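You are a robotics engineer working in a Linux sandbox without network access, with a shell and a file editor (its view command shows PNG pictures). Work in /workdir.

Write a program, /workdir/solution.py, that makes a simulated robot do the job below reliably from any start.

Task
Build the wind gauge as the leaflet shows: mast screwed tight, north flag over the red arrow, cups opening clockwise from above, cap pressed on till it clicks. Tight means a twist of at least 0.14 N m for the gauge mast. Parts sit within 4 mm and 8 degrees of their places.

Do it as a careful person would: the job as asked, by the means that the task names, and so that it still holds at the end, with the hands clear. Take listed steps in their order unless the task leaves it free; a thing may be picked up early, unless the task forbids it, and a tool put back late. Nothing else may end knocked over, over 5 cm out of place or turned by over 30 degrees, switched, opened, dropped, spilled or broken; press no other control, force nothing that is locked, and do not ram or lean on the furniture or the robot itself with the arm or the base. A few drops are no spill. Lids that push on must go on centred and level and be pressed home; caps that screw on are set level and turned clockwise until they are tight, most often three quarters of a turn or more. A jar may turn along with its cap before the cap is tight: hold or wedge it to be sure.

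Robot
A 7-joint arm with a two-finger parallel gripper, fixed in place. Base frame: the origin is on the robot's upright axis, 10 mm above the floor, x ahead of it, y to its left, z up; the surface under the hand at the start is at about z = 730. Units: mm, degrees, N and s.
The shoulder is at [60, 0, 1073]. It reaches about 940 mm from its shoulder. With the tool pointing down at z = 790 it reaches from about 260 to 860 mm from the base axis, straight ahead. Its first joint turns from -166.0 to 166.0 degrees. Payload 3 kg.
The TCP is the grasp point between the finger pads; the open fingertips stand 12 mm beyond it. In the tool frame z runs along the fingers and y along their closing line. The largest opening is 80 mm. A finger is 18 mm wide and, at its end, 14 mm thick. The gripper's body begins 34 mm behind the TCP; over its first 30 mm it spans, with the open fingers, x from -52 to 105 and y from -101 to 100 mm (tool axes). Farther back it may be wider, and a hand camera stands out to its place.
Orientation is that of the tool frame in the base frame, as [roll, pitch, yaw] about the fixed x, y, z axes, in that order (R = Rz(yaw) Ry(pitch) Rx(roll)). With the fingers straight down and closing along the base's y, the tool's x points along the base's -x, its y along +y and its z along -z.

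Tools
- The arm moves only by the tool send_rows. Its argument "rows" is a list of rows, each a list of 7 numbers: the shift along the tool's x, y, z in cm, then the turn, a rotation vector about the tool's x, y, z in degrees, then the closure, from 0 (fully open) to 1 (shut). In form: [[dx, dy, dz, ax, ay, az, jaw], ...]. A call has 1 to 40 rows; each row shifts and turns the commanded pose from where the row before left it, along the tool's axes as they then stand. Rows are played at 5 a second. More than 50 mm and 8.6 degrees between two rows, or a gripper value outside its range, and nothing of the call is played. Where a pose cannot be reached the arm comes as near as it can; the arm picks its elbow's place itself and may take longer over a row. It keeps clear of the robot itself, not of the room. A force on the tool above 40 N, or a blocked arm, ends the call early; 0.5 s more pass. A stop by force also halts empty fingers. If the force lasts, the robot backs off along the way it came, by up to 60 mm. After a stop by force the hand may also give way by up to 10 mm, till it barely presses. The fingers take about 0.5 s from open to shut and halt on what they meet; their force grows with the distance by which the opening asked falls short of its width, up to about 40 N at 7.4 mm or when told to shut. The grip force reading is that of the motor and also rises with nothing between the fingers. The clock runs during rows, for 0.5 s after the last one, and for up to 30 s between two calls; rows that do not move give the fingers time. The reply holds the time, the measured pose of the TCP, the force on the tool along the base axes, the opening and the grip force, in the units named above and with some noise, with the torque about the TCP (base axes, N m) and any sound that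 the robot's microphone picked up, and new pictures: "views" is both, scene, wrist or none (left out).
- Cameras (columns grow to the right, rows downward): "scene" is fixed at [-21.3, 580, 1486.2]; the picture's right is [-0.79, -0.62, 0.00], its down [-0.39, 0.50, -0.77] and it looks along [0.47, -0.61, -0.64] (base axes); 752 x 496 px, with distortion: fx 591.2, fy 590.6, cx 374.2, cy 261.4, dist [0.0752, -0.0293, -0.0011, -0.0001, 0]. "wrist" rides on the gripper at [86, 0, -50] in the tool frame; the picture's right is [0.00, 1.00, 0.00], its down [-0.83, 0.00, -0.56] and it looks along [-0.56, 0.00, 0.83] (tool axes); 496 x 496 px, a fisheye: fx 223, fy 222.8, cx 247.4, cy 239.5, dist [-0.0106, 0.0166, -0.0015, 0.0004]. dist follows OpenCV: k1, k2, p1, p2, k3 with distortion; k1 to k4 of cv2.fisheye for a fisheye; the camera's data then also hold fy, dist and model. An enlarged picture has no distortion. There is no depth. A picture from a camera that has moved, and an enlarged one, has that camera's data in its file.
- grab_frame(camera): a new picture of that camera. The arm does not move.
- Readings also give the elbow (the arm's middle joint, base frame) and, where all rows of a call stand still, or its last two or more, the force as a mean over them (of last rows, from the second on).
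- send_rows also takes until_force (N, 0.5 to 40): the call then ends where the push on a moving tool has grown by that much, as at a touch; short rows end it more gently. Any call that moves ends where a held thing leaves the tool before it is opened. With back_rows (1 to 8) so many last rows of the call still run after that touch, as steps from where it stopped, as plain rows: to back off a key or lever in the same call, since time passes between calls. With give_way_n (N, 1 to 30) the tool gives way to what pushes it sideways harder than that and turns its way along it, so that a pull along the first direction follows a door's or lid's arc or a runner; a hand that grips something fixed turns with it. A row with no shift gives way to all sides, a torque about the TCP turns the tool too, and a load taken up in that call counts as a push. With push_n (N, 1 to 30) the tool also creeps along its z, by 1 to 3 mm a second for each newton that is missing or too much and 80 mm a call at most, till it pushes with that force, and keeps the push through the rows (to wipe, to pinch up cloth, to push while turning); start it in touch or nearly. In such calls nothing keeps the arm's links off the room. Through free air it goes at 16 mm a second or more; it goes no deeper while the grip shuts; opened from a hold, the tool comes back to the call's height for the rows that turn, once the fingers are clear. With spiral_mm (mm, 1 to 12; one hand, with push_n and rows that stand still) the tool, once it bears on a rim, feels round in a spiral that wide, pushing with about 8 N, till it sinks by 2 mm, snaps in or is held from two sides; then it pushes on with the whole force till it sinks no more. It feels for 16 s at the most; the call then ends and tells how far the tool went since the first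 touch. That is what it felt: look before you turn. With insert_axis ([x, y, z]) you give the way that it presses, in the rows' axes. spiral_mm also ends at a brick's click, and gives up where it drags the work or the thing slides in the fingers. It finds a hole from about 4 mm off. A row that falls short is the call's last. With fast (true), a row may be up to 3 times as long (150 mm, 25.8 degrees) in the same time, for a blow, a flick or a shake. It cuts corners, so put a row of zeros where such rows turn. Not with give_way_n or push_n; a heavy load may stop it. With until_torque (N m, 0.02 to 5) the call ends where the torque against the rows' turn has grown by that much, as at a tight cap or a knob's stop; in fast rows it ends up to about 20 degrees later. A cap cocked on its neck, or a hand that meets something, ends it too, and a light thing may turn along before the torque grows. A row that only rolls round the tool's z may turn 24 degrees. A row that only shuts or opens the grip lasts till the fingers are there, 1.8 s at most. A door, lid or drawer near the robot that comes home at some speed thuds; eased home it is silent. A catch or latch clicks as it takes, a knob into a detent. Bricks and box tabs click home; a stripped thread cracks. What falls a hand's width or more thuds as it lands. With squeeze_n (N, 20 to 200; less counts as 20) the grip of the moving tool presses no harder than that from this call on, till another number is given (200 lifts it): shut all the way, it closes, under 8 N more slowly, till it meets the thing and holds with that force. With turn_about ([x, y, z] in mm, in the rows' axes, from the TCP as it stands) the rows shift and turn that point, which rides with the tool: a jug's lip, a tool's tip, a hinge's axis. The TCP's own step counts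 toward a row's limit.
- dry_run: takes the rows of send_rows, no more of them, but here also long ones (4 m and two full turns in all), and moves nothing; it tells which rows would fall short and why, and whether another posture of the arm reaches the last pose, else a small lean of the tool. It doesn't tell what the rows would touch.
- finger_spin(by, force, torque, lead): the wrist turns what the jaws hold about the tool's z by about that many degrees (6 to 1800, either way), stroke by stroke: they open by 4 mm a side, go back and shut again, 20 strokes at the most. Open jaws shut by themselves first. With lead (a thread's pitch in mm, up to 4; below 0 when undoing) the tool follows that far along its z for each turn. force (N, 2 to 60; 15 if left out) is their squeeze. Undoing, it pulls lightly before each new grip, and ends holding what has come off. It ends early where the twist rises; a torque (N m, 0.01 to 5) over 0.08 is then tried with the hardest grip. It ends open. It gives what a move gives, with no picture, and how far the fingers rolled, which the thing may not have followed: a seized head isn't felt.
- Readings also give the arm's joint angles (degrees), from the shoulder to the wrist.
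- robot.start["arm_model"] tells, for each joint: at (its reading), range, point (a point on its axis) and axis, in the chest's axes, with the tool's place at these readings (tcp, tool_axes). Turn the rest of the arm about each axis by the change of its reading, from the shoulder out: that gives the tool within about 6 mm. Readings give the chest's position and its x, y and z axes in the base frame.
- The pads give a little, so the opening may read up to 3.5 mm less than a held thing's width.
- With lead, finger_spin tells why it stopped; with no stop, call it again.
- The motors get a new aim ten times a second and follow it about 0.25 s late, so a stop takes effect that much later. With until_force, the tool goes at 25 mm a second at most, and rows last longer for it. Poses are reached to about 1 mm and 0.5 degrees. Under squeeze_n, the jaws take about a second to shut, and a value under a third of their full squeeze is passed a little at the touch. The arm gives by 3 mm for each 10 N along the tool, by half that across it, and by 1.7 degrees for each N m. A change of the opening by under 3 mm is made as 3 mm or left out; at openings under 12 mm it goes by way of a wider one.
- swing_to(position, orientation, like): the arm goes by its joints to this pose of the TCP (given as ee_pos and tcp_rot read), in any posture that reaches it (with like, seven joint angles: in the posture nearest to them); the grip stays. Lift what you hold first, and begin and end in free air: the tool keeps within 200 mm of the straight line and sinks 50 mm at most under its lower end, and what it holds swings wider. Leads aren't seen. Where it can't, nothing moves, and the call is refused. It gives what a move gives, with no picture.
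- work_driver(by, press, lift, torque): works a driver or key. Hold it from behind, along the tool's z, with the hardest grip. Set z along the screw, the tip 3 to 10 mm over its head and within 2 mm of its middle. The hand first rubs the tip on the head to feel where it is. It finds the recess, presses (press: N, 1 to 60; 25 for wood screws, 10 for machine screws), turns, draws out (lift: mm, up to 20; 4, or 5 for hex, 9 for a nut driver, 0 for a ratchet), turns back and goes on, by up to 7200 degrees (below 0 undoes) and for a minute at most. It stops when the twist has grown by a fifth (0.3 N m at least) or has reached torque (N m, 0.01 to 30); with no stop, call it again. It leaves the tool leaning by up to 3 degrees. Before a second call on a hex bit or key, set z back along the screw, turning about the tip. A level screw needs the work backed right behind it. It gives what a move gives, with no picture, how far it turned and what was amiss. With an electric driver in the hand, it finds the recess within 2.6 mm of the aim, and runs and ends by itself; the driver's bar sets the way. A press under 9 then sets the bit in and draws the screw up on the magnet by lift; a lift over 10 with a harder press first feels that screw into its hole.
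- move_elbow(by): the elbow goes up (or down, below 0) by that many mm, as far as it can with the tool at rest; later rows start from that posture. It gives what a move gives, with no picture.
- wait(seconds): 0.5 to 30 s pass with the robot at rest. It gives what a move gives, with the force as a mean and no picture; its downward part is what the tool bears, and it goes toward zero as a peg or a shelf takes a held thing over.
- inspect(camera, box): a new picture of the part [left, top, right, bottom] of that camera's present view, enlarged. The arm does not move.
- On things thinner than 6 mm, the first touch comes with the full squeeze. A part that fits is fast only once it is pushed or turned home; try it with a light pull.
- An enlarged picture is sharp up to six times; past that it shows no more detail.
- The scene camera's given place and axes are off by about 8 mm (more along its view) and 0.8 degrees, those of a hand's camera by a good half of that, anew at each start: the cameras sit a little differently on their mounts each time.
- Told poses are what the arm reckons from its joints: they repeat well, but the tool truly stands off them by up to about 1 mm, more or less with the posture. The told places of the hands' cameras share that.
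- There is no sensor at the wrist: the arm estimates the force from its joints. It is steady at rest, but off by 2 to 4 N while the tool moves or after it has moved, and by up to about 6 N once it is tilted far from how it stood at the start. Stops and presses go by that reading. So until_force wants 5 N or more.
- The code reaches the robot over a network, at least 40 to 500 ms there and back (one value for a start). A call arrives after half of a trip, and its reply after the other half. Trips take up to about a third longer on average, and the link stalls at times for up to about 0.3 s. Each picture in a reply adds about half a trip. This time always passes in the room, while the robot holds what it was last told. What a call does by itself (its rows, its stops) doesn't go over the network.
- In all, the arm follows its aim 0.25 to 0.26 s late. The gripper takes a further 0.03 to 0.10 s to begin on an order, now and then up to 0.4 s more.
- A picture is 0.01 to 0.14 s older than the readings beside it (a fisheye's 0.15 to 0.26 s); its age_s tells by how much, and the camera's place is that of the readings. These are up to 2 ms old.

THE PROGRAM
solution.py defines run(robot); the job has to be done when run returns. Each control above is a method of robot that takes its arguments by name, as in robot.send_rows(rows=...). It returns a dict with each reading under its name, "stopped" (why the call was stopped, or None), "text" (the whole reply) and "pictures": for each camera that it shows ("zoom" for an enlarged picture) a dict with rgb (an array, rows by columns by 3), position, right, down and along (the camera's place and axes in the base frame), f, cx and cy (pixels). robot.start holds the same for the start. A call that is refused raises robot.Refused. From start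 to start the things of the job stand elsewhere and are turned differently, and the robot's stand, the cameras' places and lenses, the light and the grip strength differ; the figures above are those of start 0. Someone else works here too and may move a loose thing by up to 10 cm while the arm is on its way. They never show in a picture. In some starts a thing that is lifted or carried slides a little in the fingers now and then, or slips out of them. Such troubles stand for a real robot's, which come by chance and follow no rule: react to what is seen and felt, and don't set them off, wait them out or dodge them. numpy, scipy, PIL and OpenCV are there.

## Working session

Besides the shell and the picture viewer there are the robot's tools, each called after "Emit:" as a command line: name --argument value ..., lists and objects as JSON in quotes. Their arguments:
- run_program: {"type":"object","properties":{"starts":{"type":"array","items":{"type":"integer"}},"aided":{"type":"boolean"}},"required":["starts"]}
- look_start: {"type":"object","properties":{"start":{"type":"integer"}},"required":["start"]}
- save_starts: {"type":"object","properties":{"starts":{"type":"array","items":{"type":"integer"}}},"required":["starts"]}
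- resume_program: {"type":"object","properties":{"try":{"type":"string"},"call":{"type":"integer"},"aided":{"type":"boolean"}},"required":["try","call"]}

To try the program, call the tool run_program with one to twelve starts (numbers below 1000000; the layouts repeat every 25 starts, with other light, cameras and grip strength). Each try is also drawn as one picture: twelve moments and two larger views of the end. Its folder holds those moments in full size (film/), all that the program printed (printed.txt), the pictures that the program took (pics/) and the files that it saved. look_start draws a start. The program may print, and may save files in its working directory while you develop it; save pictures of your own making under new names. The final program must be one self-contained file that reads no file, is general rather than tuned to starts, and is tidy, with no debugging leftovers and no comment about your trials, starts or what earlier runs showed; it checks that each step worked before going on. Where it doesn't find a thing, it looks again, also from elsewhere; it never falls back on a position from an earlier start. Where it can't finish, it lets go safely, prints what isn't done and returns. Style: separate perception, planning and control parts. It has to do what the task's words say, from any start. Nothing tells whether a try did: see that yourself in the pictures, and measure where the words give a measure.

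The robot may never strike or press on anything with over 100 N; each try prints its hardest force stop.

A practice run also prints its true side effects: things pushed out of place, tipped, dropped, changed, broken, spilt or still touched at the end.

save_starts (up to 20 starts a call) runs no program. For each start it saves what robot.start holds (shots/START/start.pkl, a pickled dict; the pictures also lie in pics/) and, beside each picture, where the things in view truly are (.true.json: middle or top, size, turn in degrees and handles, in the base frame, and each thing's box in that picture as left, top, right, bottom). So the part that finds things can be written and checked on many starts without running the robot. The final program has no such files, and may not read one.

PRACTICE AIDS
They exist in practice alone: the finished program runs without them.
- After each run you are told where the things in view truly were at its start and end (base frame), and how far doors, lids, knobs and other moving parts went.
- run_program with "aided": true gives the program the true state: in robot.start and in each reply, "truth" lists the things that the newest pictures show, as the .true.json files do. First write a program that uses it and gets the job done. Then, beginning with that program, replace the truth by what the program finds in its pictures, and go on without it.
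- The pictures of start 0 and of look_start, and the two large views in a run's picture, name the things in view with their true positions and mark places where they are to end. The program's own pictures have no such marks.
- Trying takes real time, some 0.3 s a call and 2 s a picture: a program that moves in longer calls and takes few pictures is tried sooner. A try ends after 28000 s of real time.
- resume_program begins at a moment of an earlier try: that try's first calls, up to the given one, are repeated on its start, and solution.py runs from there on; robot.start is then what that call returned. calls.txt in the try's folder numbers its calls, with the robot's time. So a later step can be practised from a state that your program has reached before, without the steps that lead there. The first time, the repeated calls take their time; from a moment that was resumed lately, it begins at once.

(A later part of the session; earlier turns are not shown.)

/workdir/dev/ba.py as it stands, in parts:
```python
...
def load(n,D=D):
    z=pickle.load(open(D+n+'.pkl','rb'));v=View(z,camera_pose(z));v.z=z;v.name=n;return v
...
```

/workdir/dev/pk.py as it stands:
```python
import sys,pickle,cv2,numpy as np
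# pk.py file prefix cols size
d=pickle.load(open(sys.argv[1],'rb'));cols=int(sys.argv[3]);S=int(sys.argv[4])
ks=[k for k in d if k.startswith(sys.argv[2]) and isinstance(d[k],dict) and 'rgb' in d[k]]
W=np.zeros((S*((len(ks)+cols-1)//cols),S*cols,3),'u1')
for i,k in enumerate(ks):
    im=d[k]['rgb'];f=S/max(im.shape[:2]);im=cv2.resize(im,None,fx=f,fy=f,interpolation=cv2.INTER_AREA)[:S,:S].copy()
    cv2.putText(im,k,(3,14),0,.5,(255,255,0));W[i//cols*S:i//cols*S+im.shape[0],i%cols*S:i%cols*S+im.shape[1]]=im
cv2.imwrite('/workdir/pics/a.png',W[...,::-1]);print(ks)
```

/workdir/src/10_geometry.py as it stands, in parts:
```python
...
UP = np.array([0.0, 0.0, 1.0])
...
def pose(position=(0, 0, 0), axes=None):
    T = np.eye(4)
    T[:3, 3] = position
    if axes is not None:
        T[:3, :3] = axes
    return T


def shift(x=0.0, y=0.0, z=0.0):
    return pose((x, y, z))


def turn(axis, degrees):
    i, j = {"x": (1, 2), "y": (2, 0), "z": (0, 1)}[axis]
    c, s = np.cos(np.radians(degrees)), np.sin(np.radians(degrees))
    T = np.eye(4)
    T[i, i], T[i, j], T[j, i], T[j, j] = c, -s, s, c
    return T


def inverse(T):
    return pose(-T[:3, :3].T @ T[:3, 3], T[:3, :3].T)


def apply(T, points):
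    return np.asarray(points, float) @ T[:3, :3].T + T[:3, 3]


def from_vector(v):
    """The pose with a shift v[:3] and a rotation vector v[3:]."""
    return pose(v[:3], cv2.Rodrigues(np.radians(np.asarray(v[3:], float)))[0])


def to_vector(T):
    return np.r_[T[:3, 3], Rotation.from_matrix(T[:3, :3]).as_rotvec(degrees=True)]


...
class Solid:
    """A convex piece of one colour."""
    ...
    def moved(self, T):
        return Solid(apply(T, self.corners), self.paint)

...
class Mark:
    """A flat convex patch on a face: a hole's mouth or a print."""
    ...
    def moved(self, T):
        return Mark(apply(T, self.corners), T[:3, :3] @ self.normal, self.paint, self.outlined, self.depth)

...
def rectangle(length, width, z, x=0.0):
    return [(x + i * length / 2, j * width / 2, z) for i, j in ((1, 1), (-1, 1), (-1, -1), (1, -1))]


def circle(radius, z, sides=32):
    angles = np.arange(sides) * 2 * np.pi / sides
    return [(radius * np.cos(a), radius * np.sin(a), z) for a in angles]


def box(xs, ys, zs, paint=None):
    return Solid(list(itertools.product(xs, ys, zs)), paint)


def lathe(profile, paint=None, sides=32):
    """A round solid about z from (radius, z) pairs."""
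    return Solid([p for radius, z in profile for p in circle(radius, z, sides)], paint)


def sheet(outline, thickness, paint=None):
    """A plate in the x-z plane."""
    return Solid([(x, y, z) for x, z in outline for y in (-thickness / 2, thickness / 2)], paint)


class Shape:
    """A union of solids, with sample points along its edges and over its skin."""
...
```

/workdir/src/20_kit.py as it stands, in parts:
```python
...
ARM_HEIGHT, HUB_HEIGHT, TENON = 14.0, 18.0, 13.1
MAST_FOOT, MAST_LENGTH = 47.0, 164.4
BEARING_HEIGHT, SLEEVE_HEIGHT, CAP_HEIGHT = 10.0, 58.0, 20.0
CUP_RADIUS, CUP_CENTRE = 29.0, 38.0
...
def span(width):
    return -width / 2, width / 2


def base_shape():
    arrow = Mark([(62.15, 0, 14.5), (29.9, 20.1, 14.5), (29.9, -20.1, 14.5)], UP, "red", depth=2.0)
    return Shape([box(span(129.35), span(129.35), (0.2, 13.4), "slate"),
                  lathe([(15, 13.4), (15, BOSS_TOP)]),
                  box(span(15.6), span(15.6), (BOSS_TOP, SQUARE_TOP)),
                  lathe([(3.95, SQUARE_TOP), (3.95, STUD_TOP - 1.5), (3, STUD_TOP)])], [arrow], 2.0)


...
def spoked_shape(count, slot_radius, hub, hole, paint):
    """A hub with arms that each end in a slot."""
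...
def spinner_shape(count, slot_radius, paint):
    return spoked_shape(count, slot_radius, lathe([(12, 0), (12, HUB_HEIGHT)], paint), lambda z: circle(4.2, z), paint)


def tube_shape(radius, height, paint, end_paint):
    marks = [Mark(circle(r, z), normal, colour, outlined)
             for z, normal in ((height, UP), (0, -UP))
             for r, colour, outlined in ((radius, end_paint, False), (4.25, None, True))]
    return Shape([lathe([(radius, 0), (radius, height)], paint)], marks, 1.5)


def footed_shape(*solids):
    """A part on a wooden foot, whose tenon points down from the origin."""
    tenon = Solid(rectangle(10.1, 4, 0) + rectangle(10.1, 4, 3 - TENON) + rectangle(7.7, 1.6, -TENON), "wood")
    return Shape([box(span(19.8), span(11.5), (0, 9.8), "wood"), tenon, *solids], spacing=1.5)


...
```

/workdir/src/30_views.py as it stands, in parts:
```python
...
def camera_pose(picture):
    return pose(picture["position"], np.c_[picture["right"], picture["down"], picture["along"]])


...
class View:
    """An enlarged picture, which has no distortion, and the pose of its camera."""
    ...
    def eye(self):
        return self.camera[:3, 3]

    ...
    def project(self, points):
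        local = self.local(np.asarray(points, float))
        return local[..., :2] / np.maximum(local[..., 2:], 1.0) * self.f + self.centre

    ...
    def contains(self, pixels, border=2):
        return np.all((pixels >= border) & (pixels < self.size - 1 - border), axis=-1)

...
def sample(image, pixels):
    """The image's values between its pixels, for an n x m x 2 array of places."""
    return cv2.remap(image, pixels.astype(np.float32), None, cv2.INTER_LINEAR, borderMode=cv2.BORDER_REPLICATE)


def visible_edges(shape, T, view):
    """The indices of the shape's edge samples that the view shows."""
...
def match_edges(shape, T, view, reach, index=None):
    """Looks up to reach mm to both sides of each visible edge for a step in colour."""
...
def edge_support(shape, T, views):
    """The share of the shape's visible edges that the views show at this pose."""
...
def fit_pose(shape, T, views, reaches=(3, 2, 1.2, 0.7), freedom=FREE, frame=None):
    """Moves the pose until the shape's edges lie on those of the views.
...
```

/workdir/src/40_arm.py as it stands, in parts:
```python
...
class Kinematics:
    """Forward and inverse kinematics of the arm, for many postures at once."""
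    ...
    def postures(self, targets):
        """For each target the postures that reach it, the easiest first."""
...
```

Emit:
run_program --starts '[2,7,17,23,20,3,13,24,8,11]' --aided true

```text
start 2: the program ran to its end; ended at 76 s after 75 calls; force stops 0; side effects: none; picture: runs/010_start2/film.png
truly, at the start (base frame, mm): compass cross middle [152.0, 759.0, 752.0], turned -22.0 degrees; north flag middle [868.0, 338.0, 755.0], turned 140.0 degrees; east flag middle [569.0, 422.0, 750.0], turned -128.0 degrees; south flag middle [780.0, 285.0, 750.0], turned 145.0 degrees; west flag middle [645.0, 278.0, 750.0], turned -178.0 degrees; brass bearing middle [299.0, 437.0, 750.0], turned -147.0 degrees; vane boom middle [142.0, 599.0, 754.0], turned -39.0 degrees; spacer sleeve middle [504.0, 619.0, 774.0], turned -150.0 degrees; three-armed rotor middle [362.0, 656.0, 754.0], turned -39.0 degrees; vane tail middle [565.0, 258.0, 777.0], turned -39.0 degrees; vane pointer middle [652.0, 188.0, 773.0], turned -39.0 degrees; wind cup middle [476.0, 275.0, 756.0], turned 54.0 degrees; wind cup middle [698.0, 411.0, 756.0], turned 163.0 degrees; wind cup middle [801.0, 173.0, 747.0], turned 139.0 degrees; gauge mast middle [458.0, 338.0, 827.0], turned -39.0 degrees; mast cap middle [395.0, 356.0, 755.0], turned 175.0 degrees
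truly, at the end (base frame, mm): compass cross middle [152.0, 759.0, 752.0], turned -22.0 degrees; north flag middle [868.0, 338.0, 755.0], turned 140.0 degrees; east flag middle [569.0, 422.0, 750.0], turned -128.0 degrees; south flag middle [780.0, 285.0, 750.0], turned 145.0 degrees; west flag middle [645.0, 278.0, 750.0], turned -178.0 degrees; brass bearing middle [299.0, 437.0, 750.0], turned -147.0 degrees; vane boom middle [142.0, 599.0, 754.0], turned -39.0 degrees; spacer sleeve middle [504.0, 619.0, 774.0], turned -150.0 degrees; three-armed rotor middle [362.0, 656.0, 754.0], turned -39.0 degrees; vane tail middle [565.0, 258.0, 777.0], turned -39.0 degrees; vane pointer middle [652.0, 188.0, 773.0], turned -39.0 degrees; wind cup middle [476.0, 275.0, 756.0], turned 54.0 degrees; wind cup middle [698.0, 411.0, 756.0], turned 163.0 degrees; wind cup middle [801.0, 173.0, 747.0], turned 139.0 degrees; gauge mast middle [458.0, 338.0, 827.0], turned -39.0 degrees; mast cap middle [395.0, 356.0, 755.0], turned 175.0 degrees
Sun Jan  3 22:07:38 2027 55.91510486602783 27

start 7: the program ran to its end; ended at 101 s after 75 calls; force stops 0; side effects: none; picture: runs/010_start7/film.png
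truly, at the start (base frame, mm): compass cross middle [382.0, 661.0, 763.0], turned -6.0 degrees; north flag middle [947.0, 116.0, 782.0], turned -35.0 degrees; east flag middle [525.0, 268.0, 761.0], turned 13.0 degrees; south flag middle [583.0, 72.0, 761.0], turned -46.0 degrees; west flag middle [805.0, 241.0, 761.0], turned -37.0 degrees; brass bearing middle [379.0, 375.0, 761.0], turned -13.0 degrees; vane boom middle [226.0, 580.0, 765.0], turned 120.0 degrees; spacer sleeve middle [625.0, 285.0, 785.0], turned 74.0 degrees; three-armed rotor middle [506.0, 542.0, 765.0], turned -51.0 degrees; vane tail middle [621.0, 111.0, 788.0], turned -51.0 degrees; vane pointer middle [692.0, 24.0, 784.0], turned -51.0 degrees; wind cup middle [816.0, 337.0, 764.0], turned -58.0 degrees; wind cup middle [666.0, -18.0, 767.0], turned -78.0 degrees; wind cup middle [898.0, 76.0, 767.0], turned -75.0 degrees; gauge mast middle [534.0, 211.0, 838.0], turned -51.0 degrees; mast cap middle [452.0, 256.0, 766.0], turned 52.0 degrees
truly, at the end (base frame, mm): compass cross middle [382.0, 661.0, 763.0], turned -6.0 degrees; north flag middle [947.0, 116.0, 782.0], turned -35.0 degrees; east flag middle [525.0, 268.0, 761.0], turned 13.0 degrees; south flag middle [583.0, 72.0, 761.0], turned -46.0 degrees; west flag middle [805.0, 241.0, 761.0], turned -37.0 degrees; brass bearing middle [379.0, 375.0, 761.0], turned -13.0 degrees; vane boom middle [226.0, 580.0, 765.0], turned 120.0 degrees; spacer sleeve middle [625.0, 285.0, 785.0], turned 74.0 degrees; three-armed rotor middle [506.0, 542.0, 765.0], turned -51.0 degrees; vane tail middle [621.0, 111.0, 788.0], turned -51.0 degrees; vane pointer middle [692.0, 24.0, 784.0], turned -51.0 degrees; wind cup middle [816.0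, 337.0, 764.0], turned -58.0 degrees; wind cup middle [666.0, -18.0, 767.0], turned -78.0 degrees; wind cup middle [898.0, 76.0, 767.0], turned -75.0 degrees; gauge mast middle [534.0, 211.0, 838.0], turned -51.0 degrees; mast cap middle [452.0, 256.0, 766.0], turned 52.0 degrees
Sun Jan  3 22:07:49 2027 66.56282043457031 27

start 17: the program ran to its end; ended at 84 s after 72 calls; force stops 0; side effects: none; picture: runs/010_start17/film.png
truly, at the start (base frame, mm): compass cross middle [317.0, 766.0, 764.0], turned 4.0 degrees; north flag middle [669.0, 176.0, 762.0], turned 95.0 degrees; east flag middle [751.0, 559.0, 755.0], turned -48.0 degrees; south flag middle [779.0, 239.0, 762.0], turned 102.0 degrees; west flag middle [718.0, 296.0, 762.0], turned 34.0 degrees; brass bearing middle [447.0, 420.0, 762.0], turned 38.0 degrees; vane boom middle [177.0, 644.0, 766.0], turned 167.0 degrees; spacer sleeve middle [416.0, 539.0, 786.0], turned 43.0 degrees; three-armed rotor middle [459.0, 670.0, 766.0], turned -41.0 degrees; vane tail middle [645.0, 263.0, 788.0], turned -41.0 degrees; vane pointer middle [729.0, 189.0, 785.0], turned -41.0 degrees; wind cup middle [643.0, 335.0, 768.0], turned 171.0 degrees; wind cup middle [808.0, 181.0, 768.0], turned 21.0 degrees; wind cup middle [874.0, 288.0, 768.0], turned 51.0 degrees; gauge mast middle [542.0, 348.0, 839.0], turned -41.0 degrees; mast cap middle [469.0, 351.0, 767.0], turned -129.0 degrees
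truly, at the end (base frame, mm): compass cross middle [317.0, 766.0, 764.0], turned 4.0 degrees; north flag middle [669.0, 176.0, 762.0], turned 95.0 degrees; east flag middle [751.0, 559.0, 755.0], turned -48.0 degrees; south flag middle [779.0, 239.0, 762.0], turned 102.0 degrees; west flag middle [718.0, 296.0, 762.0], turned 34.0 degrees; brass bearing middle [447.0, 420.0, 762.0], turned 38.0 degrees; vane boom middle [177.0, 644.0, 766.0], turned 167.0 degrees; spacer sleeve middle [416.0, 539.0, 786.0], turned 43.0 degrees; three-armed rotor middle [459.0, 670.0, 766.0], turned -41.0 degrees; vane tail middle [645.0, 263.0, 788.0], turned -41.0 degrees; vane pointer middle [729.0, 189.0, 785.0], turned -41.0 degrees; wind cup middle [643.0, 335.0, 768.0], turned 171.0 degrees; wind cup middle [808.0, 181.0, 768.0], turned 21.0 degrees; wind cup middle [874.0, 288.0, 768.0], turned 51.0 degrees; gauge mast middle [542.0, 348.0, 839.0], turned -41.0 degrees; mast cap middle [469.0, 351.0, 767.0], turned -129.0 degrees
Sun Jan  3 22:07:37 2027 59.44338846206665 26

start 23: the program ran to its end; ended at 84 s after 75 calls; force stops 0; side effects: none; picture: runs/010_start23/film.png
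truly, at the start (base frame, mm): compass cross middle [269.0, 680.0, 755.0], turned -3.0 degrees; north flag middle [681.0, -58.0, 753.0], turned 47.0 degrees; east flag middle [642.0, 313.0, 753.0], turned -41.0 degrees; south flag middle [801.0, -7.0, 753.0], turned 129.0 degrees; west flag middle [773.0, 221.0, 753.0], turned -52.0 degrees; brass bearing middle [347.0, 352.0, 753.0], turned 169.0 degrees; vane boom middle [187.0, 517.0, 757.0], turned -59.0 degrees; spacer sleeve middle [502.0, 432.0, 777.0], turned 32.0 degrees; three-armed rotor middle [430.0, 553.0, 757.0], turned 40.0 degrees; vane tail middle [619.0, 90.0, 780.0], turned -46.0 degrees; vane pointer middle [697.0, 9.0, 777.0], turned -46.0 degrees; wind cup middle [453.0, 230.0, 759.0], turned -32.0 degrees; wind cup middle [939.0, 70.0, 750.0], turned -64.0 degrees; wind cup middle [702.0, 100.0, 759.0], turned -118.0 degrees; gauge mast middle [523.0, 181.0, 830.0], turned -46.0 degrees; mast cap middle [366.0, 286.0, 758.0], turned -174.0 degrees
truly, at the end (base frame, mm): compass cross middle [269.0, 680.0, 755.0], turned -3.0 degrees; north flag middle [681.0, -58.0, 753.0], turned 47.0 degrees; east flag middle [642.0, 313.0, 753.0], turned -41.0 degrees; south flag middle [801.0, -7.0, 753.0], turned 129.0 degrees; west flag middle [773.0, 221.0, 753.0], turned -52.0 degrees; brass bearing middle [347.0, 352.0, 753.0], turned 169.0 degrees; vane boom middle [187.0, 517.0, 757.0], turned -59.0 degrees; spacer sleeve middle [502.0, 432.0, 777.0], turned 32.0 degrees; three-armed rotor middle [430.0, 553.0, 757.0], turned 40.0 degrees; vane tail middle [619.0, 90.0, 780.0], turned -46.0 degrees; vane pointer middle [697.0, 9.0, 777.0], turned -46.0 degrees; wind cup middle [453.0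, 230.0, 759.0], turned -32.0 degrees; wind cup middle [939.0, 70.0, 750.0], turned -64.0 degrees; wind cup middle [702.0, 100.0, 759.0], turned -118.0 degrees; gauge mast middle [523.0, 181.0, 830.0], turned -46.0 degrees; mast cap middle [366.0, 286.0, 758.0], turned -174.0 degrees
Sun Jan  3 22:07:25 2027 59.7393856048584 27

start 20: the program ran to its end; ended at 90 s after 75 calls; force stops 0; side effects: none; picture: runs/010_start20/film.png
truly, at the start (base frame, mm): compass cross middle [282.0, 823.0, 760.0], turned -126.0 degrees; north flag middle [663.0, 57.0, 759.0], turned -147.0 degrees; east flag middle [584.0, 381.0, 759.0], turned 132.0 degrees; south flag middle [679.0, 162.0, 759.0], turned 20.0 degrees; west flag middle [842.0, 262.0, 759.0], turned 85.0 degrees; brass bearing middle [307.0, 468.0, 758.0], turned -164.0 degrees; vane boom middle [217.0, 597.0, 762.0], turned -154.0 degrees; spacer sleeve middle [561.0, 267.0, 782.0], turned -46.0 degrees; three-armed rotor middle [467.0, 631.0, 762.0], turned -49.0 degrees; vane tail middle [600.0, 204.0, 785.0], turned -49.0 degrees; vane pointer middle [674.0, 120.0, 782.0], turned -49.0 degrees; wind cup middle [737.0, 390.0, 766.0], turned -76.0 degrees; wind cup middle [652.0, 219.0, 764.0], turned -106.0 degrees; wind cup middle [737.0, 62.0, 764.0], turned -66.0 degrees; gauge mast middle [509.0, 300.0, 835.0], turned -49.0 degrees; mast cap middle [453.0, 361.0, 763.0], turned 73.0 degrees
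truly, at the end (base frame, mm): compass cross middle [282.0, 823.0, 760.0], turned -126.0 degrees; north flag middle [663.0, 57.0, 759.0], turned -147.0 degrees; east flag middle [584.0, 381.0, 759.0], turned 132.0 degrees; south flag middle [679.0, 162.0, 759.0], turned 20.0 degrees; west flag middle [842.0, 262.0, 759.0], turned 85.0 degrees; brass bearing middle [307.0, 468.0, 758.0], turned -164.0 degrees; vane boom middle [217.0, 597.0, 762.0], turned -154.0 degrees; spacer sleeve middle [561.0, 267.0, 782.0], turned -46.0 degrees; three-armed rotor middle [467.0, 631.0, 762.0], turned -49.0 degrees; vane tail middle [600.0, 204.0, 785.0], turned -49.0 degrees; vane pointer middle [674.0, 120.0, 782.0], turned -49.0 degrees; wind cup middle [737.0, 390.0, 766.0], turned -76.0 degrees; wind cup middle [652.0, 219.0, 764.0], turned -106.0 degrees; wind cup middle [737.0, 62.0, 764.0], turned -66.0 degrees; gauge mast middle [509.0, 300.0, 835.0], turned -49.0 degrees; mast cap middle [453.0, 361.0, 763.0], turned 73.0 degrees
Sun Jan  3 22:07:37 2027 61.74044322967529 27

start 3: the program ran to its end; ended at 87 s after 75 calls; force stops 0; side effects: none; picture: runs/010_start3/film.png
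truly, at the start (base frame, mm): compass cross middle [274.0, 810.0, 752.0], turned -104.0 degrees; north flag middle [679.0, 209.0, 750.0], turned -82.0 degrees; east flag middle [711.0, 543.0, 741.0], turned -56.0 degrees; south flag middle [709.0, 329.0, 750.0], turned 135.0 degrees; west flag middle [609.0, 207.0, 750.0], turned -131.0 degrees; brass bearing middle [295.0, 469.0, 750.0], turned -23.0 degrees; vane boom middle [175.0, 636.0, 754.0], turned -57.0 degrees; spacer sleeve middle [464.0, 422.0, 774.0], turned 35.0 degrees; three-armed rotor middle [430.0, 673.0, 754.0], turned -48.0 degrees; vane tail middle [564.0, 247.0, 777.0], turned -48.0 degrees; vane pointer middle [639.0, 163.0, 773.0], turned -48.0 degrees; wind cup middle [389.0, 440.0, 756.0], turned 167.0 degrees; wind cup middle [581.0, 143.0, 756.0], turned -27.0 degrees; wind cup middle [842.0, 271.0, 760.0], turned 177.0 degrees; gauge mast middle [472.0, 343.0, 827.0], turned -48.0 degrees; mast cap middle [247.0, 541.0, 755.0], turned -25.0 degrees
truly, at the end (base frame, mm): compass cross middle [274.0, 810.0, 752.0], turned -104.0 degrees; north flag middle [679.0, 209.0, 750.0], turned -82.0 degrees; east flag middle [711.0, 543.0, 741.0], turned -56.0 degrees; south flag middle [709.0, 329.0, 750.0], turned 135.0 degrees; west flag middle [609.0, 207.0, 750.0], turned -131.0 degrees; brass bearing middle [295.0, 469.0, 750.0], turned -23.0 degrees; vane boom middle [175.0, 636.0, 754.0], turned -57.0 degrees; spacer sleeve middle [464.0, 422.0, 774.0], turned 35.0 degrees; three-armed rotor middle [430.0, 673.0, 754.0], turned -48.0 degrees; vane tail middle [564.0, 247.0, 777.0], turned -48.0 degrees; vane pointer middle [639.0, 163.0, 773.0], turned -48.0 degrees; wind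 cup middle [389.0, 440.0, 756.0], turned 167.0 degrees; wind cup middle [581.0, 143.0, 756.0], turned -27.0 degrees; wind cup middle [842.0, 271.0, 760.0], turned 177.0 degrees; gauge mast middle [472.0, 343.0, 827.0], turned -48.0 degrees; mast cap middle [247.0, 541.0, 755.0], turned -25.0 degrees
Sun Jan  3 22:07:49 2027 60.75789713859558 27

start 13: the program ran to its end; ended at 81 s after 75 calls; force stops 0; side effects: none; picture: runs/010_start13/film.png
truly, at the start (base frame, mm): compass cross middle [129.0, 672.0, 764.0], turned 140.0 degrees; north flag middle [827.0, 284.0, 756.0], turned 120.0 degrees; east flag middle [269.0, 393.0, 763.0], turned 13.0 degrees; south flag middle [744.0, 257.0, 763.0], turned -145.0 degrees; west flag middle [594.0, 42.0, 763.0], turned 171.0 degrees; brass bearing middle [378.0, 215.0, 762.0], turned 141.0 degrees; vane boom middle [41.0, 570.0, 766.0], turned 147.0 degrees; spacer sleeve middle [436.0, 561.0, 786.0], turned -146.0 degrees; three-armed rotor middle [312.0, 584.0, 766.0], turned -43.0 degrees; vane tail middle [489.0, 173.0, 789.0], turned -43.0 degrees; vane pointer middle [571.0, 97.0, 786.0], turned -43.0 degrees; wind cup middle [498.0, 223.0, 768.0], turned 73.0 degrees; wind cup middle [655.0, 78.0, 768.0], turned -33.0 degrees; wind cup middle [621.0, 164.0, 768.0], turned -44.0 degrees; gauge mast middle [388.0, 260.0, 839.0], turned -43.0 degrees; mast cap middle [287.0, 329.0, 767.0], turned 31.0 degrees
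truly, at the end (base frame, mm): compass cross middle [129.0, 672.0, 764.0], turned 140.0 degrees; north flag middle [827.0, 284.0, 756.0], turned 120.0 degrees; east flag middle [269.0, 393.0, 763.0], turned 13.0 degrees; south flag middle [744.0, 257.0, 763.0], turned -145.0 degrees; west flag middle [594.0, 42.0, 763.0], turned 171.0 degrees; brass bearing middle [378.0, 215.0, 762.0], turned 141.0 degrees; vane boom middle [41.0, 570.0, 766.0], turned 147.0 degrees; spacer sleeve middle [436.0, 561.0, 786.0], turned -146.0 degrees; three-armed rotor middle [312.0, 584.0, 766.0], turned -43.0 degrees; vane tail middle [489.0, 173.0, 789.0], turned -43.0 degrees; vane pointer middle [571.0, 97.0, 786.0], turned -43.0 degrees; wind cup middle [498.0, 223.0, 768.0], turned 73.0 degrees; wind cup middle [655.0, 78.0, 768.0], turned -33.0 degrees; wind cup middle [621.0, 164.0, 768.0], turned -44.0 degrees; gauge mast middle [388.0, 260.0, 839.0], turned -43.0 degrees; mast cap middle [287.0, 329.0, 767.0], turned 31.0 degrees
Sun Jan  3 22:07:26 2027 58.78219723701477 27

start 24: the program ran to its end; ended at 78 s after 75 calls; force stops 0; side effects: none; picture: runs/010_start24/film.png
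truly, at the start (base frame, mm): compass cross middle [235.0, 659.0, 751.0], turned -61.0 degrees; north flag middle [656.0, -40.0, 750.0], turned -47.0 degrees; east flag middle [582.0, 250.0, 750.0], turned 74.0 degrees; south flag middle [531.0, 54.0, 750.0], turned 35.0 degrees; west flag middle [830.0, 95.0, 750.0], turned -97.0 degrees; brass bearing middle [343.0, 461.0, 749.0], turned 47.0 degrees; vane boom middle [128.0, 547.0, 753.0], turned 141.0 degrees; spacer sleeve middle [562.0, 296.0, 773.0], turned -72.0 degrees; three-armed rotor middle [418.0, 522.0, 753.0], turned -48.0 degrees; vane tail middle [557.0, 98.0, 776.0], turned -48.0 degrees; vane pointer middle [632.0, 15.0, 773.0], turned -48.0 degrees; wind cup middle [409.0, 252.0, 755.0], turned 115.0 degrees; wind cup middle [832.0, 201.0, 770.0], turned -38.0 degrees; wind cup middle [702.0, 143.0, 755.0], turned -134.0 degrees; gauge mast middle [464.0, 193.0, 826.0], turned -48.0 degrees; mast cap middle [295.0, 365.0, 754.0], turned 96.0 degrees
truly, at the end (base frame, mm): compass cross middle [235.0, 659.0, 751.0], turned -61.0 degrees; north flag middle [656.0, -40.0, 750.0], turned -47.0 degrees; east flag middle [582.0, 250.0, 750.0], turned 74.0 degrees; south flag middle [531.0, 54.0, 750.0], turned 35.0 degrees; west flag middle [830.0, 95.0, 750.0], turned -97.0 degrees; brass bearing middle [343.0, 461.0, 749.0], turned 47.0 degrees; vane boom middle [128.0, 547.0, 753.0], turned 141.0 degrees; spacer sleeve middle [562.0, 296.0, 773.0], turned -72.0 degrees; three-armed rotor middle [418.0, 522.0, 753.0], turned -48.0 degrees; vane tail middle [557.0, 98.0, 776.0], turned -48.0 degrees; vane pointer middle [632.0, 15.0, 773.0], turned -48.0 degrees; wind cup middle [409.0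, 252.0, 755.0], turned 115.0 degrees; wind cup middle [832.0, 201.0, 770.0], turned -38.0 degrees; wind cup middle [702.0, 143.0, 755.0], turned -134.0 degrees; gauge mast middle [464.0, 193.0, 826.0], turned -48.0 degrees; mast cap middle [295.0, 365.0, 754.0], turned 96.0 degrees
Sun Jan  3 22:07:39 2027 56.35206389427185 27

start 8: the program ran to its end; ended at 84 s after 75 calls; force stops 1, the hardest at 126 N; side effects: none; picture: runs/010_start8/film.png
truly, at the start (base frame, mm): compass cross middle [166.0, 715.0, 756.0], turned 154.0 degrees; north flag middle [678.0, 234.0, 755.0], turned -176.0 degrees; east flag middle [544.0, 497.0, 776.0], turned 88.0 degrees; south flag middle [616.0, 280.0, 755.0], turned 50.0 degrees; west flag middle [704.0, 108.0, 753.0], turned 46.0 degrees; brass bearing middle [306.0, 347.0, 754.0], turned 23.0 degrees; vane boom middle [68.0, 621.0, 758.0], turned 136.0 degrees; spacer sleeve middle [514.0, 591.0, 769.0], turned 119.0 degrees; three-armed rotor middle [340.0, 604.0, 758.0], turned -45.0 degrees; vane tail middle [499.0, 187.0, 781.0], turned -45.0 degrees; vane pointer middle [579.0, 107.0, 778.0], turned -45.0 degrees; wind cup middle [575.0, 325.0, 760.0], turned -44.0 degrees; wind cup middle [722.0, 45.0, 751.0], turned -99.0 degrees; wind cup middle [724.0, 177.0, 760.0], turned -175.0 degrees; gauge mast middle [402.0, 277.0, 832.0], turned -45.0 degrees; mast cap middle [242.0, 442.0, 759.0], turned 30.0 degrees
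truly, at the end (base frame, mm): compass cross middle [166.0, 715.0, 756.0], turned 154.0 degrees; north flag middle [678.0, 234.0, 755.0], turned -176.0 degrees; east flag middle [544.0, 497.0, 776.0], turned 88.0 degrees; south flag middle [616.0, 280.0, 755.0], turned 50.0 degrees; west flag middle [704.0, 108.0, 753.0], turned 46.0 degrees; brass bearing middle [306.0, 347.0, 754.0], turned 23.0 degrees; vane boom middle [68.0, 621.0, 758.0], turned 136.0 degrees; spacer sleeve middle [514.0, 591.0, 769.0], turned 119.0 degrees; three-armed rotor middle [340.0, 604.0, 758.0], turned -45.0 degrees; vane tail middle [499.0, 187.0, 781.0], turned -45.0 degrees; vane pointer middle [579.0, 107.0, 778.0], turned -45.0 degrees; wind cup middle [575.0, 325.0, 760.0], turned -44.0 degrees; wind cup middle [722.0, 45.0, 751.0], turned -99.0 degrees; wind cup middle [724.0, 177.0, 760.0], turned -175.0 degrees; gauge mast middle [402.0, 277.0, 832.0], turned -45.0 degrees; mast cap middle [242.0, 442.0, 759.0], turned 30.0 degrees
Sun Jan  3 22:07:25 2027 60.34599041938782 27

start 11: the program ran to its end; ended at 103 s after 75 calls; force stops 0; side effects: none; picture: runs/010_start11/film.png
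truly, at the start (base frame, mm): compass cross middle [189.0, 634.0, 760.0], turned 140.0 degrees; north flag middle [660.0, -17.0, 759.0], turned 153.0 degrees; east flag middle [537.0, 515.0, 771.0], turned 136.0 degrees; south flag middle [677.0, 72.0, 759.0], turned 19.0 degrees; west flag middle [607.0, 111.0, 759.0], turned 24.0 degrees; brass bearing middle [333.0, 296.0, 758.0], turned 60.0 degrees; vane boom middle [112.0, 476.0, 762.0], turned 132.0 degrees; spacer sleeve middle [387.0, 349.0, 782.0], turned 146.0 degrees; three-armed rotor middle [334.0, 484.0, 762.0], turned 150.0 degrees; vane tail middle [547.0, 120.0, 785.0], turned -44.0 degrees; vane pointer middle [627.0, 42.0, 782.0], turned -44.0 degrees; wind cup middle [649.0, 302.0, 795.0], turned -44.0 degrees; wind cup middle [512.0, 69.0, 764.0], turned 9.0 degrees; wind cup middle [778.0, 100.0, 764.0], turned -55.0 degrees; gauge mast middle [448.0, 209.0, 835.0], turned -44.0 degrees; mast cap middle [383.0, 275.0, 763.0], turned 69.0 degrees
truly, at the end (base frame, mm): compass cross middle [189.0, 634.0, 760.0], turned 140.0 degrees; north flag middle [660.0, -17.0, 759.0], turned 153.0 degrees; east flag middle [537.0, 515.0, 771.0], turned 136.0 degrees; south flag middle [677.0, 72.0, 759.0], turned 19.0 degrees; west flag middle [607.0, 111.0, 759.0], turned 24.0 degrees; brass bearing middle [333.0, 296.0, 758.0], turned 60.0 degrees; vane boom middle [112.0, 476.0, 762.0], turned 132.0 degrees; spacer sleeve middle [387.0, 349.0, 782.0], turned 146.0 degrees; three-armed rotor middle [334.0, 484.0, 762.0], turned 150.0 degrees; vane tail middle [547.0, 120.0, 785.0], turned -44.0 degrees; vane pointer middle [627.0, 42.0, 782.0], turned -44.0 degrees; wind cup middle [649.0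, 302.0, 795.0], turned -44.0 degrees; wind cup middle [512.0, 69.0, 764.0], turned 9.0 degrees; wind cup middle [778.0, 100.0, 764.0], turned -55.0 degrees; gauge mast middle [448.0, 209.0, 835.0], turned -44.0 degrees; mast cap middle [383.0, 275.0, 763.0], turned 69.0 degrees
Sun Jan  3 22:07:25 2027 70.16386532783508 27
```

```bash
cd /workdir
ls runs/010_start8 runs/010_start8/film | head -30; grep -n -i -B6 -A3 "stop" runs/010_start8/calls.txt | cut -c1-330
```

```text
runs/010_start8:
calls.txt
data.pkl
film
film.png
pics
printed.txt
solution.py

runs/010_start8/film:
00_0s.png
01_7s.png
02_18s.png
03_24s.png
04_29s.png
05_41s.png
06_46s.png
07_58s.png
08_64s.png
09_70s.png
10_83s.png
11_84s.png
```

```bash
cd /workdir && grep swing runs/010_start8/calls.txt | cut -c1-200 | awk '{print}' | head -40; cat runs/010_start8/printed.txt; ls runs/010_start8/pics | head -5
```

```text
1 2.5 s swing_to
4 6.7 s swing_to
7 11.0 s swing_to
10 14.6 s swing_to
13 18.4 s swing_to
16 22.1 s swing_to
19 26.0 s swing_to
22 28.6 s swing_to
25 31.4 s swing_to
28 35.0 s swing_to
31 38.1 s swing_to
34 41.3 s swing_to
37 45.1 s swing_to
40 47.6 s swing_to
43 51.7 s swing_to
46 54.6 s swing_to
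49 57.7 s swing_to
52 60.5 s swing_to
55 63.7 s swing_to
58 67.3 s swing_to
61 70.5 s swing_to
64 73.0 s swing_to
67 76.1 s swing_to
70 79.6 s swing_to
73 82.6 s swing_to
Sun Jan  3 22:07:25 2027 60.34599041938782 27
000_scene.json
000_scene.png
000_wrist.json
000_wrist.png
003_zoom.json
```

```bash
cd /workdir && cat > dev/lib.py <<'EOF'
import sys,glob,pickle,time,json,os
for f in sorted(glob.glob('/workdir/src/*.py')): exec(compile(open(f).read(),f,'exec'))
np.set_printoptions(suppress=True,precision=2,linewidth=160)
def data(s):
    return pickle.load(open(sorted(glob.glob(f'/workdir/runs/*_start{s}/data.pkl'))[-1],'rb'))
SETS=[0,2,3,7,8,11,13,14,17,20,23,24]
def things(s):
    seen={}
    for c in ['scene','wrist']:
        for t in json.load(open(f'/workdir/shots/{s%25}/pics/000_{c}.true.json'))['things']:
            seen[(t['name'],tuple(t['centre']))]=t
    return [seen[k] for k in sorted(seen)]
def draw(view,items,scale=1,text=None):
    im=cv2.resize(view.rgb,None,fx=scale,fy=scale,interpolation=cv2.INTER_CUBIC).copy()
    for shape,T in items:
        i=visible_edges(shape,T,view)
        for p in (view.project(apply(T,shape.edge[i]))+.5)*scale-.5: cv2.circle(im,tuple((p*8).round().astype(int).tolist()),5,(0,255,255),-1,cv2.LINE_AA,3)
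    if text: cv2.putText(im,text,(3,22),0,.75,(0,0,0),4);cv2.putText(im,text,(3,22),0,.75,(255,255,0),2)
    return im
def mont(ims,cols,S,out='/workdir/pics/a.png'):
    H=int(S*max(i.shape[0]/max(i.shape[:2]) for i in ims))+1
    W=np.zeros((H*((len(ims)+cols-1)//cols),S*cols,3),'u1')
    for i,im in enumerate(ims):
        f=S/max(im.shape[:2]);im=cv2.resize(im,None,fx=f,fy=f,interpolation=cv2.INTER_AREA)[:H,:S]
        W[i//cols*H:i//cols*H+im.shape[0],i%cols*S:i%cols*S+im.shape[1]]=im
    cv2.imwrite(out,W[...,::-1])
EOF
cat > /tmp/t.py <<'EOF'
exec(open('/workdir/dev/lib.py').read())
d=data(8);B=d['B'];K=Kinematics(d['start'])
for k,z in d.items():
    if k[:3] in('cal','sur','nea'):
        T=inverse(B)@z['tool'];print(k,T[:3,3].round(),T[:3,2],apply(inverse(B),z['position']).round(),np.linalg.norm(z['P']-z['position']).round(),K.postures([z['tool']])[0][:1].round())
EOF
python3 /tmp/t.py
```

```text
cal0 [ -1.   7. 278.] [ 0.03 -0.34 -0.94] [  6. -57. 354.] 330.0 [[50. 23.  0. 91.  0. 86. -0.]]
cal1 [  13. -141.  253.] [-0.03  0.34 -0.94] [  23. -239.  270.] 340.0 [[ 50. -18.   0. 157.   0.  21.  -0.]]
cal2 [ 44.  -4. 227.] [-0. -0. -1.] [130. -11. 277.] 280.0 [[ 46.  12.   0. 117.   0.  50. -84.]]
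cal3 [ 97. -32. 231.] [-0.42 -0.04 -0.91] [ 126. -116.  276.] 300.0 [[ 29.  12.   5. 118.  27.  61. -31.]]
cal4 [-90. -48. 230.] [ 0.42  0.04 -0.91] [-103. -137.  276.] 300.0 [[ 71.  12.  -5. 118. -26.  61.  31.]]
cal5 [-43. -12. 227.] [-0.  0. -1.] [-126.  -35.  278.] 280.0 [[ 54.  12.   0. 118.   0.  50.  84.]]
sur0 [-291.    7.  343.] [-0.25 -0.29 -0.93] [-272.  -62.  414.] 419.0 [[67. 32.  4. 70. 18. 88. 21.]]
sur1 [-190.    7.  355.] [ 0.   -0.29 -0.96] [-190.  -61.  428.] 420.0 [[65. 28.  1. 72.  5. 96. 21.]]
sur2 [ -0.   6. 355.] [ 0.   -0.29 -0.96] [  0. -62. 428.] 420.0 [[50. 19.  0. 86.  1. 92.  5.]]
sur3 [189.   7. 355.] [ 0.   -0.29 -0.96] [189. -62. 428.] 420.0 [[ 34.  21.  -1.  82.  -3.  93. -11.]]
sur4 [378.   7. 355.] [ 0.   -0.29 -0.96] [378. -62. 429.] 420.0 [[ 20.  37.  -1.  58.  -7. 100. -27.]]
near00 [ 522. -100.  288.] [-0.31 -0.07 -0.95] [ 494. -169.  355.] 362.0 [[ -3.  37.   2.  68.   9.  91. -15.]]
near01 [438. -31. 274.] [ 0.03 -0.37 -0.93] [377. -71. 342.] 359.0 [[ 16.  39.  -2.  67. -11.  92.  14.]]
near10 [375.  -5. 276.] [ 0.06 -0.37 -0.93] [318. -51. 345.] 360.0 [[ 21.  36.  -2.  72. -11.  91.  14.]]
near11 [501. -94. 276.] [-0.36 -0.06 -0.93] [ 476. -164.  345.] 360.0 [[ -2.  36.   2.  72.  11.  90. -14.]]
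near20 [470. -25. 283.] [-0.36 -0.09 -0.93] [451. -97. 351.] 360.0 [[  3.  46.   2.  54.  11.  98. -12.]]
near21 [334.  54. 283.] [ 0.1  -0.36 -0.93] [282.   2. 352.] 360.0 [[ 26.  46.  -2.  53. -11.  98.  12.]]
near30 [258.  55. 278.] [ 0.14 -0.35 -0.93] [212.  -2. 347.] 360.0 [[ 33.  38.  -2.  68. -11.  92.  13.]]
near31 [400. -10. 278.] [-0.35 -0.13 -0.93] [389. -83. 346.] 360.0 [[  9.  38.   2.  68.  11.  92. -13.]]
near40 [326. -13. 278.] [-0.34 -0.16 -0.93] [323. -86. 347.] 360.0 [[ 14.  29.   2.  82.  11.  87. -15.]]
near41 [178.  36. 278.] [ 0.17 -0.33 -0.93] [138. -25. 347.] 359.0 [[ 39.  29.  -2.  82. -11.  87.  15.]]
near50 [115.  31. 283.] [ 0.2  -0.31 -0.93] [ 81. -33. 352.] 360.0 [[ 45.  26.  -2.  86. -11.  86.  16.]]
near51 [267.  -3. 283.] [-0.32 -0.2  -0.93] [271. -76. 352.] 360.0 [[ 19.  26.   2.  86.  11.  86. -16.]]
near60 [124. 115. 299.] [-0.26 -0.26 -0.93] [144.  45. 368.] 360.0 [[ 34.  49.   2.  46.  11. 102. -11.]]
near61 [-33. 113. 299.] [ 0.27 -0.26 -0.93] [-51.  42. 368.] 360.0 [[ 57.  49.  -2.  45. -11. 103.  11.]]
```

```bash
cd /workdir && python3 - <<'EOF'
s=open('src/20_kit.py').read()
s=s[:s.index('def footed_shape')]
s+='''def footed_shape(solids, marks=()):
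    """A part on a wooden foot, whose tenon points down from the origin."""
    tenon = Solid(rectangle(10.1, 4, 0) + rectangle(10.1, 4, 3 - TENON) + rectangle(7.7, 1.6, -TENON), "wood")
    return Shape([box(span(19.8), span(11.5), (0, 9.8), "wood"), tenon, *solids], marks, 1.5)


def flag_shape(paint):
    letter = [(x, 0, z) for x, z in ((-8, 13), (8, 13), (8, 35), (-8, 35))]
    return footed_shape([box(span(32), span(1.6), (8, 40), paint)], [Mark(letter, Y, outlined=False, depth=1.0)])


def cup_shape():
    """The cup opens toward -y."""
    T = shift(z=CUP_CENTRE) @ turn("x", -90)
    return footed_shape([lathe([(CUP_RADIUS, -9.6), (CUP_RADIUS, 6.1)], "red", 40).moved(T),
                         lathe([(CUP_RADIUS - 1.2, 6.1), (21.5, 11.6)], "steel", 40).moved(T),
                         lathe([(CUP_RADIUS - 0.3, -9.7), (CUP_RADIUS - 0.3, -9.0)], "steel", 40).moved(T)])


@dataclass
class Kind:
    """A kind of part. It looks the same after a turn of period degrees about its z; 0 stands for round."""
    name: str
    shape: Shape
    paint: str
    period: float
    rests: tuple = (np.eye(4),)

    def twins(self, step=30):
        """The turns that leave the part looking the same."""
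        return [turn("z", angle) for angle in np.arange(0, 360, self.period or step)]


def flag_kind(name, paint):
    return Kind(name + " flag", flag_shape(paint), paint, 180, (turn("x", 100), np.eye(4)))


def vane_kind(name, outline, paint):
    return Kind(name, footed_shape([sheet(outline, 1.6, paint)]), paint, 360, (np.eye(4), turn("x", 97), turn("x", -97)))


BASE = Kind("base", base_shape(), "red", 360)
CROSS = Kind("compass cross", spoked_shape(4, 75, box(span(30), span(30), (0, ARM_HEIGHT), "white"),
                                           lambda z: rectangle(16.6, 16.6, z), "white"), "white", 90)
BOOM = Kind("vane boom", spinner_shape(2, 65, "blue"), "blue", 180)
ROTOR = Kind("three-armed rotor", spinner_shape(3, 70, "black"), "black", 120)
BEARING = Kind("brass bearing", tube_shape(11, BEARING_HEIGHT, "brass"), "brass", 0)
SLEEVE = Kind("spacer sleeve", tube_shape(8, SLEEVE_HEIGHT, "white"), "white", 0, (np.eye(4), turn("x", 90)))
CAP = Kind("mast cap", Shape([lathe([(9, 0), (9, 16), (5, CAP_HEIGHT)], "green")], spacing=1.5), "green", 0,
           (np.eye(4), turn("x", 90)))
MAST = Kind("gauge mast", Shape([lathe([(10, 0), (10, MAST_FOOT)], "steel", 12),
                                 lathe([(4, MAST_FOOT), (4, MAST_LENGTH - 3), (2.7, MAST_LENGTH)], "steel")], spacing=2.0),
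            "steel", 0, (np.eye(4), turn("x", 90)))
TAIL = vane_kind("vane tail", [(-12, 8), (45, 8), (55, 50), (15, 50), (-12, 22)], "orange")
POINTER = vane_kind("vane pointer", [(-10, 6), (40, 24), (-10, 42)], "black")
FLAGS = [flag_kind(*pair) for pair in (("north", "red"), ("east", "yellow"), ("south", "green"), ("west", "purple"))]
CUP = Kind("wind cup", cup_shape(), "red", 360, (turn("x", 90), turn("x", -90), np.eye(4)))
KINDS = [CROSS, BOOM, ROTOR, MAST, CUP, CUP, CUP, TAIL, POINTER, *FLAGS, SLEEVE, CAP, BEARING]
'''
s=s.replace('''def tube_shape(radius, height, paint, end_paint):
    marks = [Mark(circle(r, z), normal, colour, outlined)
             for z, normal in ((height, UP), (0, -UP))
             for r, colour, outlined in ((radius, end_paint, False), (4.25, None, True))]
''','''def tube_shape(radius, height, paint):
    marks = [Mark(circle(4.25, height), UP), Mark(circle(4.25, 0), -UP)]
''')
open('src/20_kit.py','w').write(s)
EOF
cat > src/34_calibrate.py <<'EOF'


def calibrate(views, base):
    """From views of the base: the error of the wrist camera's told mount, and the base's pose.

    The views' cameras are set right on the way.
    """
    def unpack(x):
        return from_vector(x[:6]), base @ from_vector(np.r_[x[6:9], 0, 0, x[9]])

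    def misses(x):
        error, T = unpack(x)
        for view in views:
            view.camera = view.told @ error
        return np.concatenate([m.misses(T) * np.sqrt(m.weights) for m in matches] + [x[:3] / 5, x[3:6] / 0.5])

    alone = [fit_pose(BASE.shape, base, [view], (10, 7, 4, 2, 1), (8, 8, 8, 0.5, 0.5, 2)) for view in views]
    matches = [match_edges(BASE.shape, T, view, 1.0) for T, view in zip(alone, views)
               if edge_support(BASE.shape, T, [view]) > 0.35]
    x = np.zeros(10)
    for reach in (2.0, 1.2, 1.0, 1.0):
        x = least_squares(misses, x, loss="soft_l1", f_scale=0.7).x
        misses(x)
        matches = [match_edges(BASE.shape, unpack(x)[1], view, reach) for view in views]
    return unpack(x)
EOF
cat >> dev/lib.py <<'EOF'
def calibrated(s):
    d=data(s);f=f'/tmp/cal{s}.pkl'
    if not os.path.exists(f):
        vs=[View(d[k],camera_pose(d[k])) for k in d if k.startswith('cal')]
        E,B=calibrate(vs,d['B']@from_vector([3,-2,2,0,0,1]));pickle.dump((E,B),open(f,'wb'))
        print(s,to_vector(E),to_vector(inverse(d['B'])@B),np.array([edge_support(BASE.shape,B,[v]) for v in vs]))
    E,B=pickle.load(open(f,'rb'))
    return d,{k:View(z,camera_pose(z)@E) for k,z in d.items() if isinstance(z,dict) and 'rgb' in z},B
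EOF
cat > /tmp/t.py <<'EOF'
exec(open('/workdir/dev/lib.py').read())
ims=[]
for s in SETS:
    t=time.time();d,V,B=calibrated(s)
    U,W=np.meshgrid(np.arange(-650,700,1.),np.arange(330,-300,-1.))
    P=apply(B,np.c_[U.ravel(),W.ravel(),0*U.ravel()+14])
    for j,x in enumerate((-380,-190,0,190,380)):
        if 'sur%d'%j not in V: continue
        v=V['sur%d'%j];px=v.project(P);im=sample(v.rgb,px.reshape(*U.shape,2)).astype('f2');im[~v.contains(px).reshape(U.shape)|((abs(U-x)>110)&(abs(U)<480))]=np.nan
        if j==0: tot=im
        else: tot=np.where(np.isnan(im),tot,im)
    ims.append(tot)
im=np.nan_to_num(np.nanmean(np.array(ims,'f4'),0)).astype('u1').copy()
for x in range(-600,700,100): cv2.putText(im,str(x),(x+650,625),0,.4,(255,0,0));cv2.line(im,(x+650,600),(x+650,630),(255,0,0))
for y in range(-300,330,100): cv2.putText(im,str(y),(0,330-y),0,.4,(255,0,0));cv2.line(im,(0,330-y),(30,330-y),(255,0,0))
cv2.imwrite('/workdir/pics/a.png',im[...,::-1])
EOF
time python3 /tmp/t.py
```

```text
0 [-0.23  1.18  0.8   0.07  0.84 -0.34] [ 0.2   0.63  0.83  0.    0.   -0.04] [0.73 0.61 0.72 0.72 0.71 0.76]
2 [-1.85 -1.02  3.77  0.37 -0.48  0.35] [-0.17  0.71 -0.28  0.    0.   -0.33] [0.71 0.61 0.67 0.69 0.65 0.71]
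3 [ 1.95 -0.05  2.63 -0.18  0.1  -0.58] [ 0.53  0.68 -0.89  0.    0.    0.08] [0.76 0.8  0.7  0.75 0.8  0.71]
7 [ 4.76  1.32 -9.71  0.23  0.39  0.19] [-0.02 -0.35 -0.56  0.    0.   -0.03] [0.7  0.78 0.73 0.61 0.71 0.76]
8 [-2.39  1.74  2.27 -0.37 -0.29 -0.31] [ 0.14  0.43  1.04  0.    0.   -0.09] [0.78 0.76 0.76 0.65 0.69 0.71]
11 [-2.45 -1.55  8.01  0.36 -0.47 -0.06] [-0.62  0.3   0.19  0.    0.   -0.35] [0.69 0.7  0.69 0.71 0.7  0.72]
13 [-0.99  4.7  -0.61 -0.    0.21  0.01] [-1.3  -1.18 -0.41  0.    0.    0.56] [0.75 0.79 0.73 0.75 0.75 0.77]
14 [-2.48 -2.07  1.9   0.59  0.22 -0.1 ] [ 1.78  0.29  0.87  0.    0.   -0.54] [0.83 0.77 0.71 0.69 0.65 0.78]
17 [ 0.07 -0.07 -2.34  0.25 -0.09  0.35] [ 0.95  0.5  -0.44  0.    0.   -0.36] [0.8  0.73 0.71 0.74 0.75]
20 [ 5.5   2.61  0.25 -0.01 -0.22  0.02] [-0.39  0.22 -0.33  0.    0.   -0.1 ] [0.61 0.57 0.63 0.36 0.52 0.6 ]
23 [ 4.08  4.37 -9.45 -0.71  0.2  -0.16] [-1.26 -1.61 -0.28  0.    0.    0.04] [0.76 0.66 0.65 0.58 0.69 0.69]
24 [ 3.82 -3.54  0.02 -0.57  0.34 -0.55] [-0.1  -0.89 -0.02  0.    0.    0.13] [0.71 0.82 0.67 0.59 0.7  0.7 ]/tmp/t.py:13: RuntimeWarning: Mean of empty slice
  im=np.nan_to_num(np.nanmean(np.array(ims,'f4'),0)).astype('u1').copy()

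real	0m8.258s
user	0m14.572s
sys	0m0.520s
```

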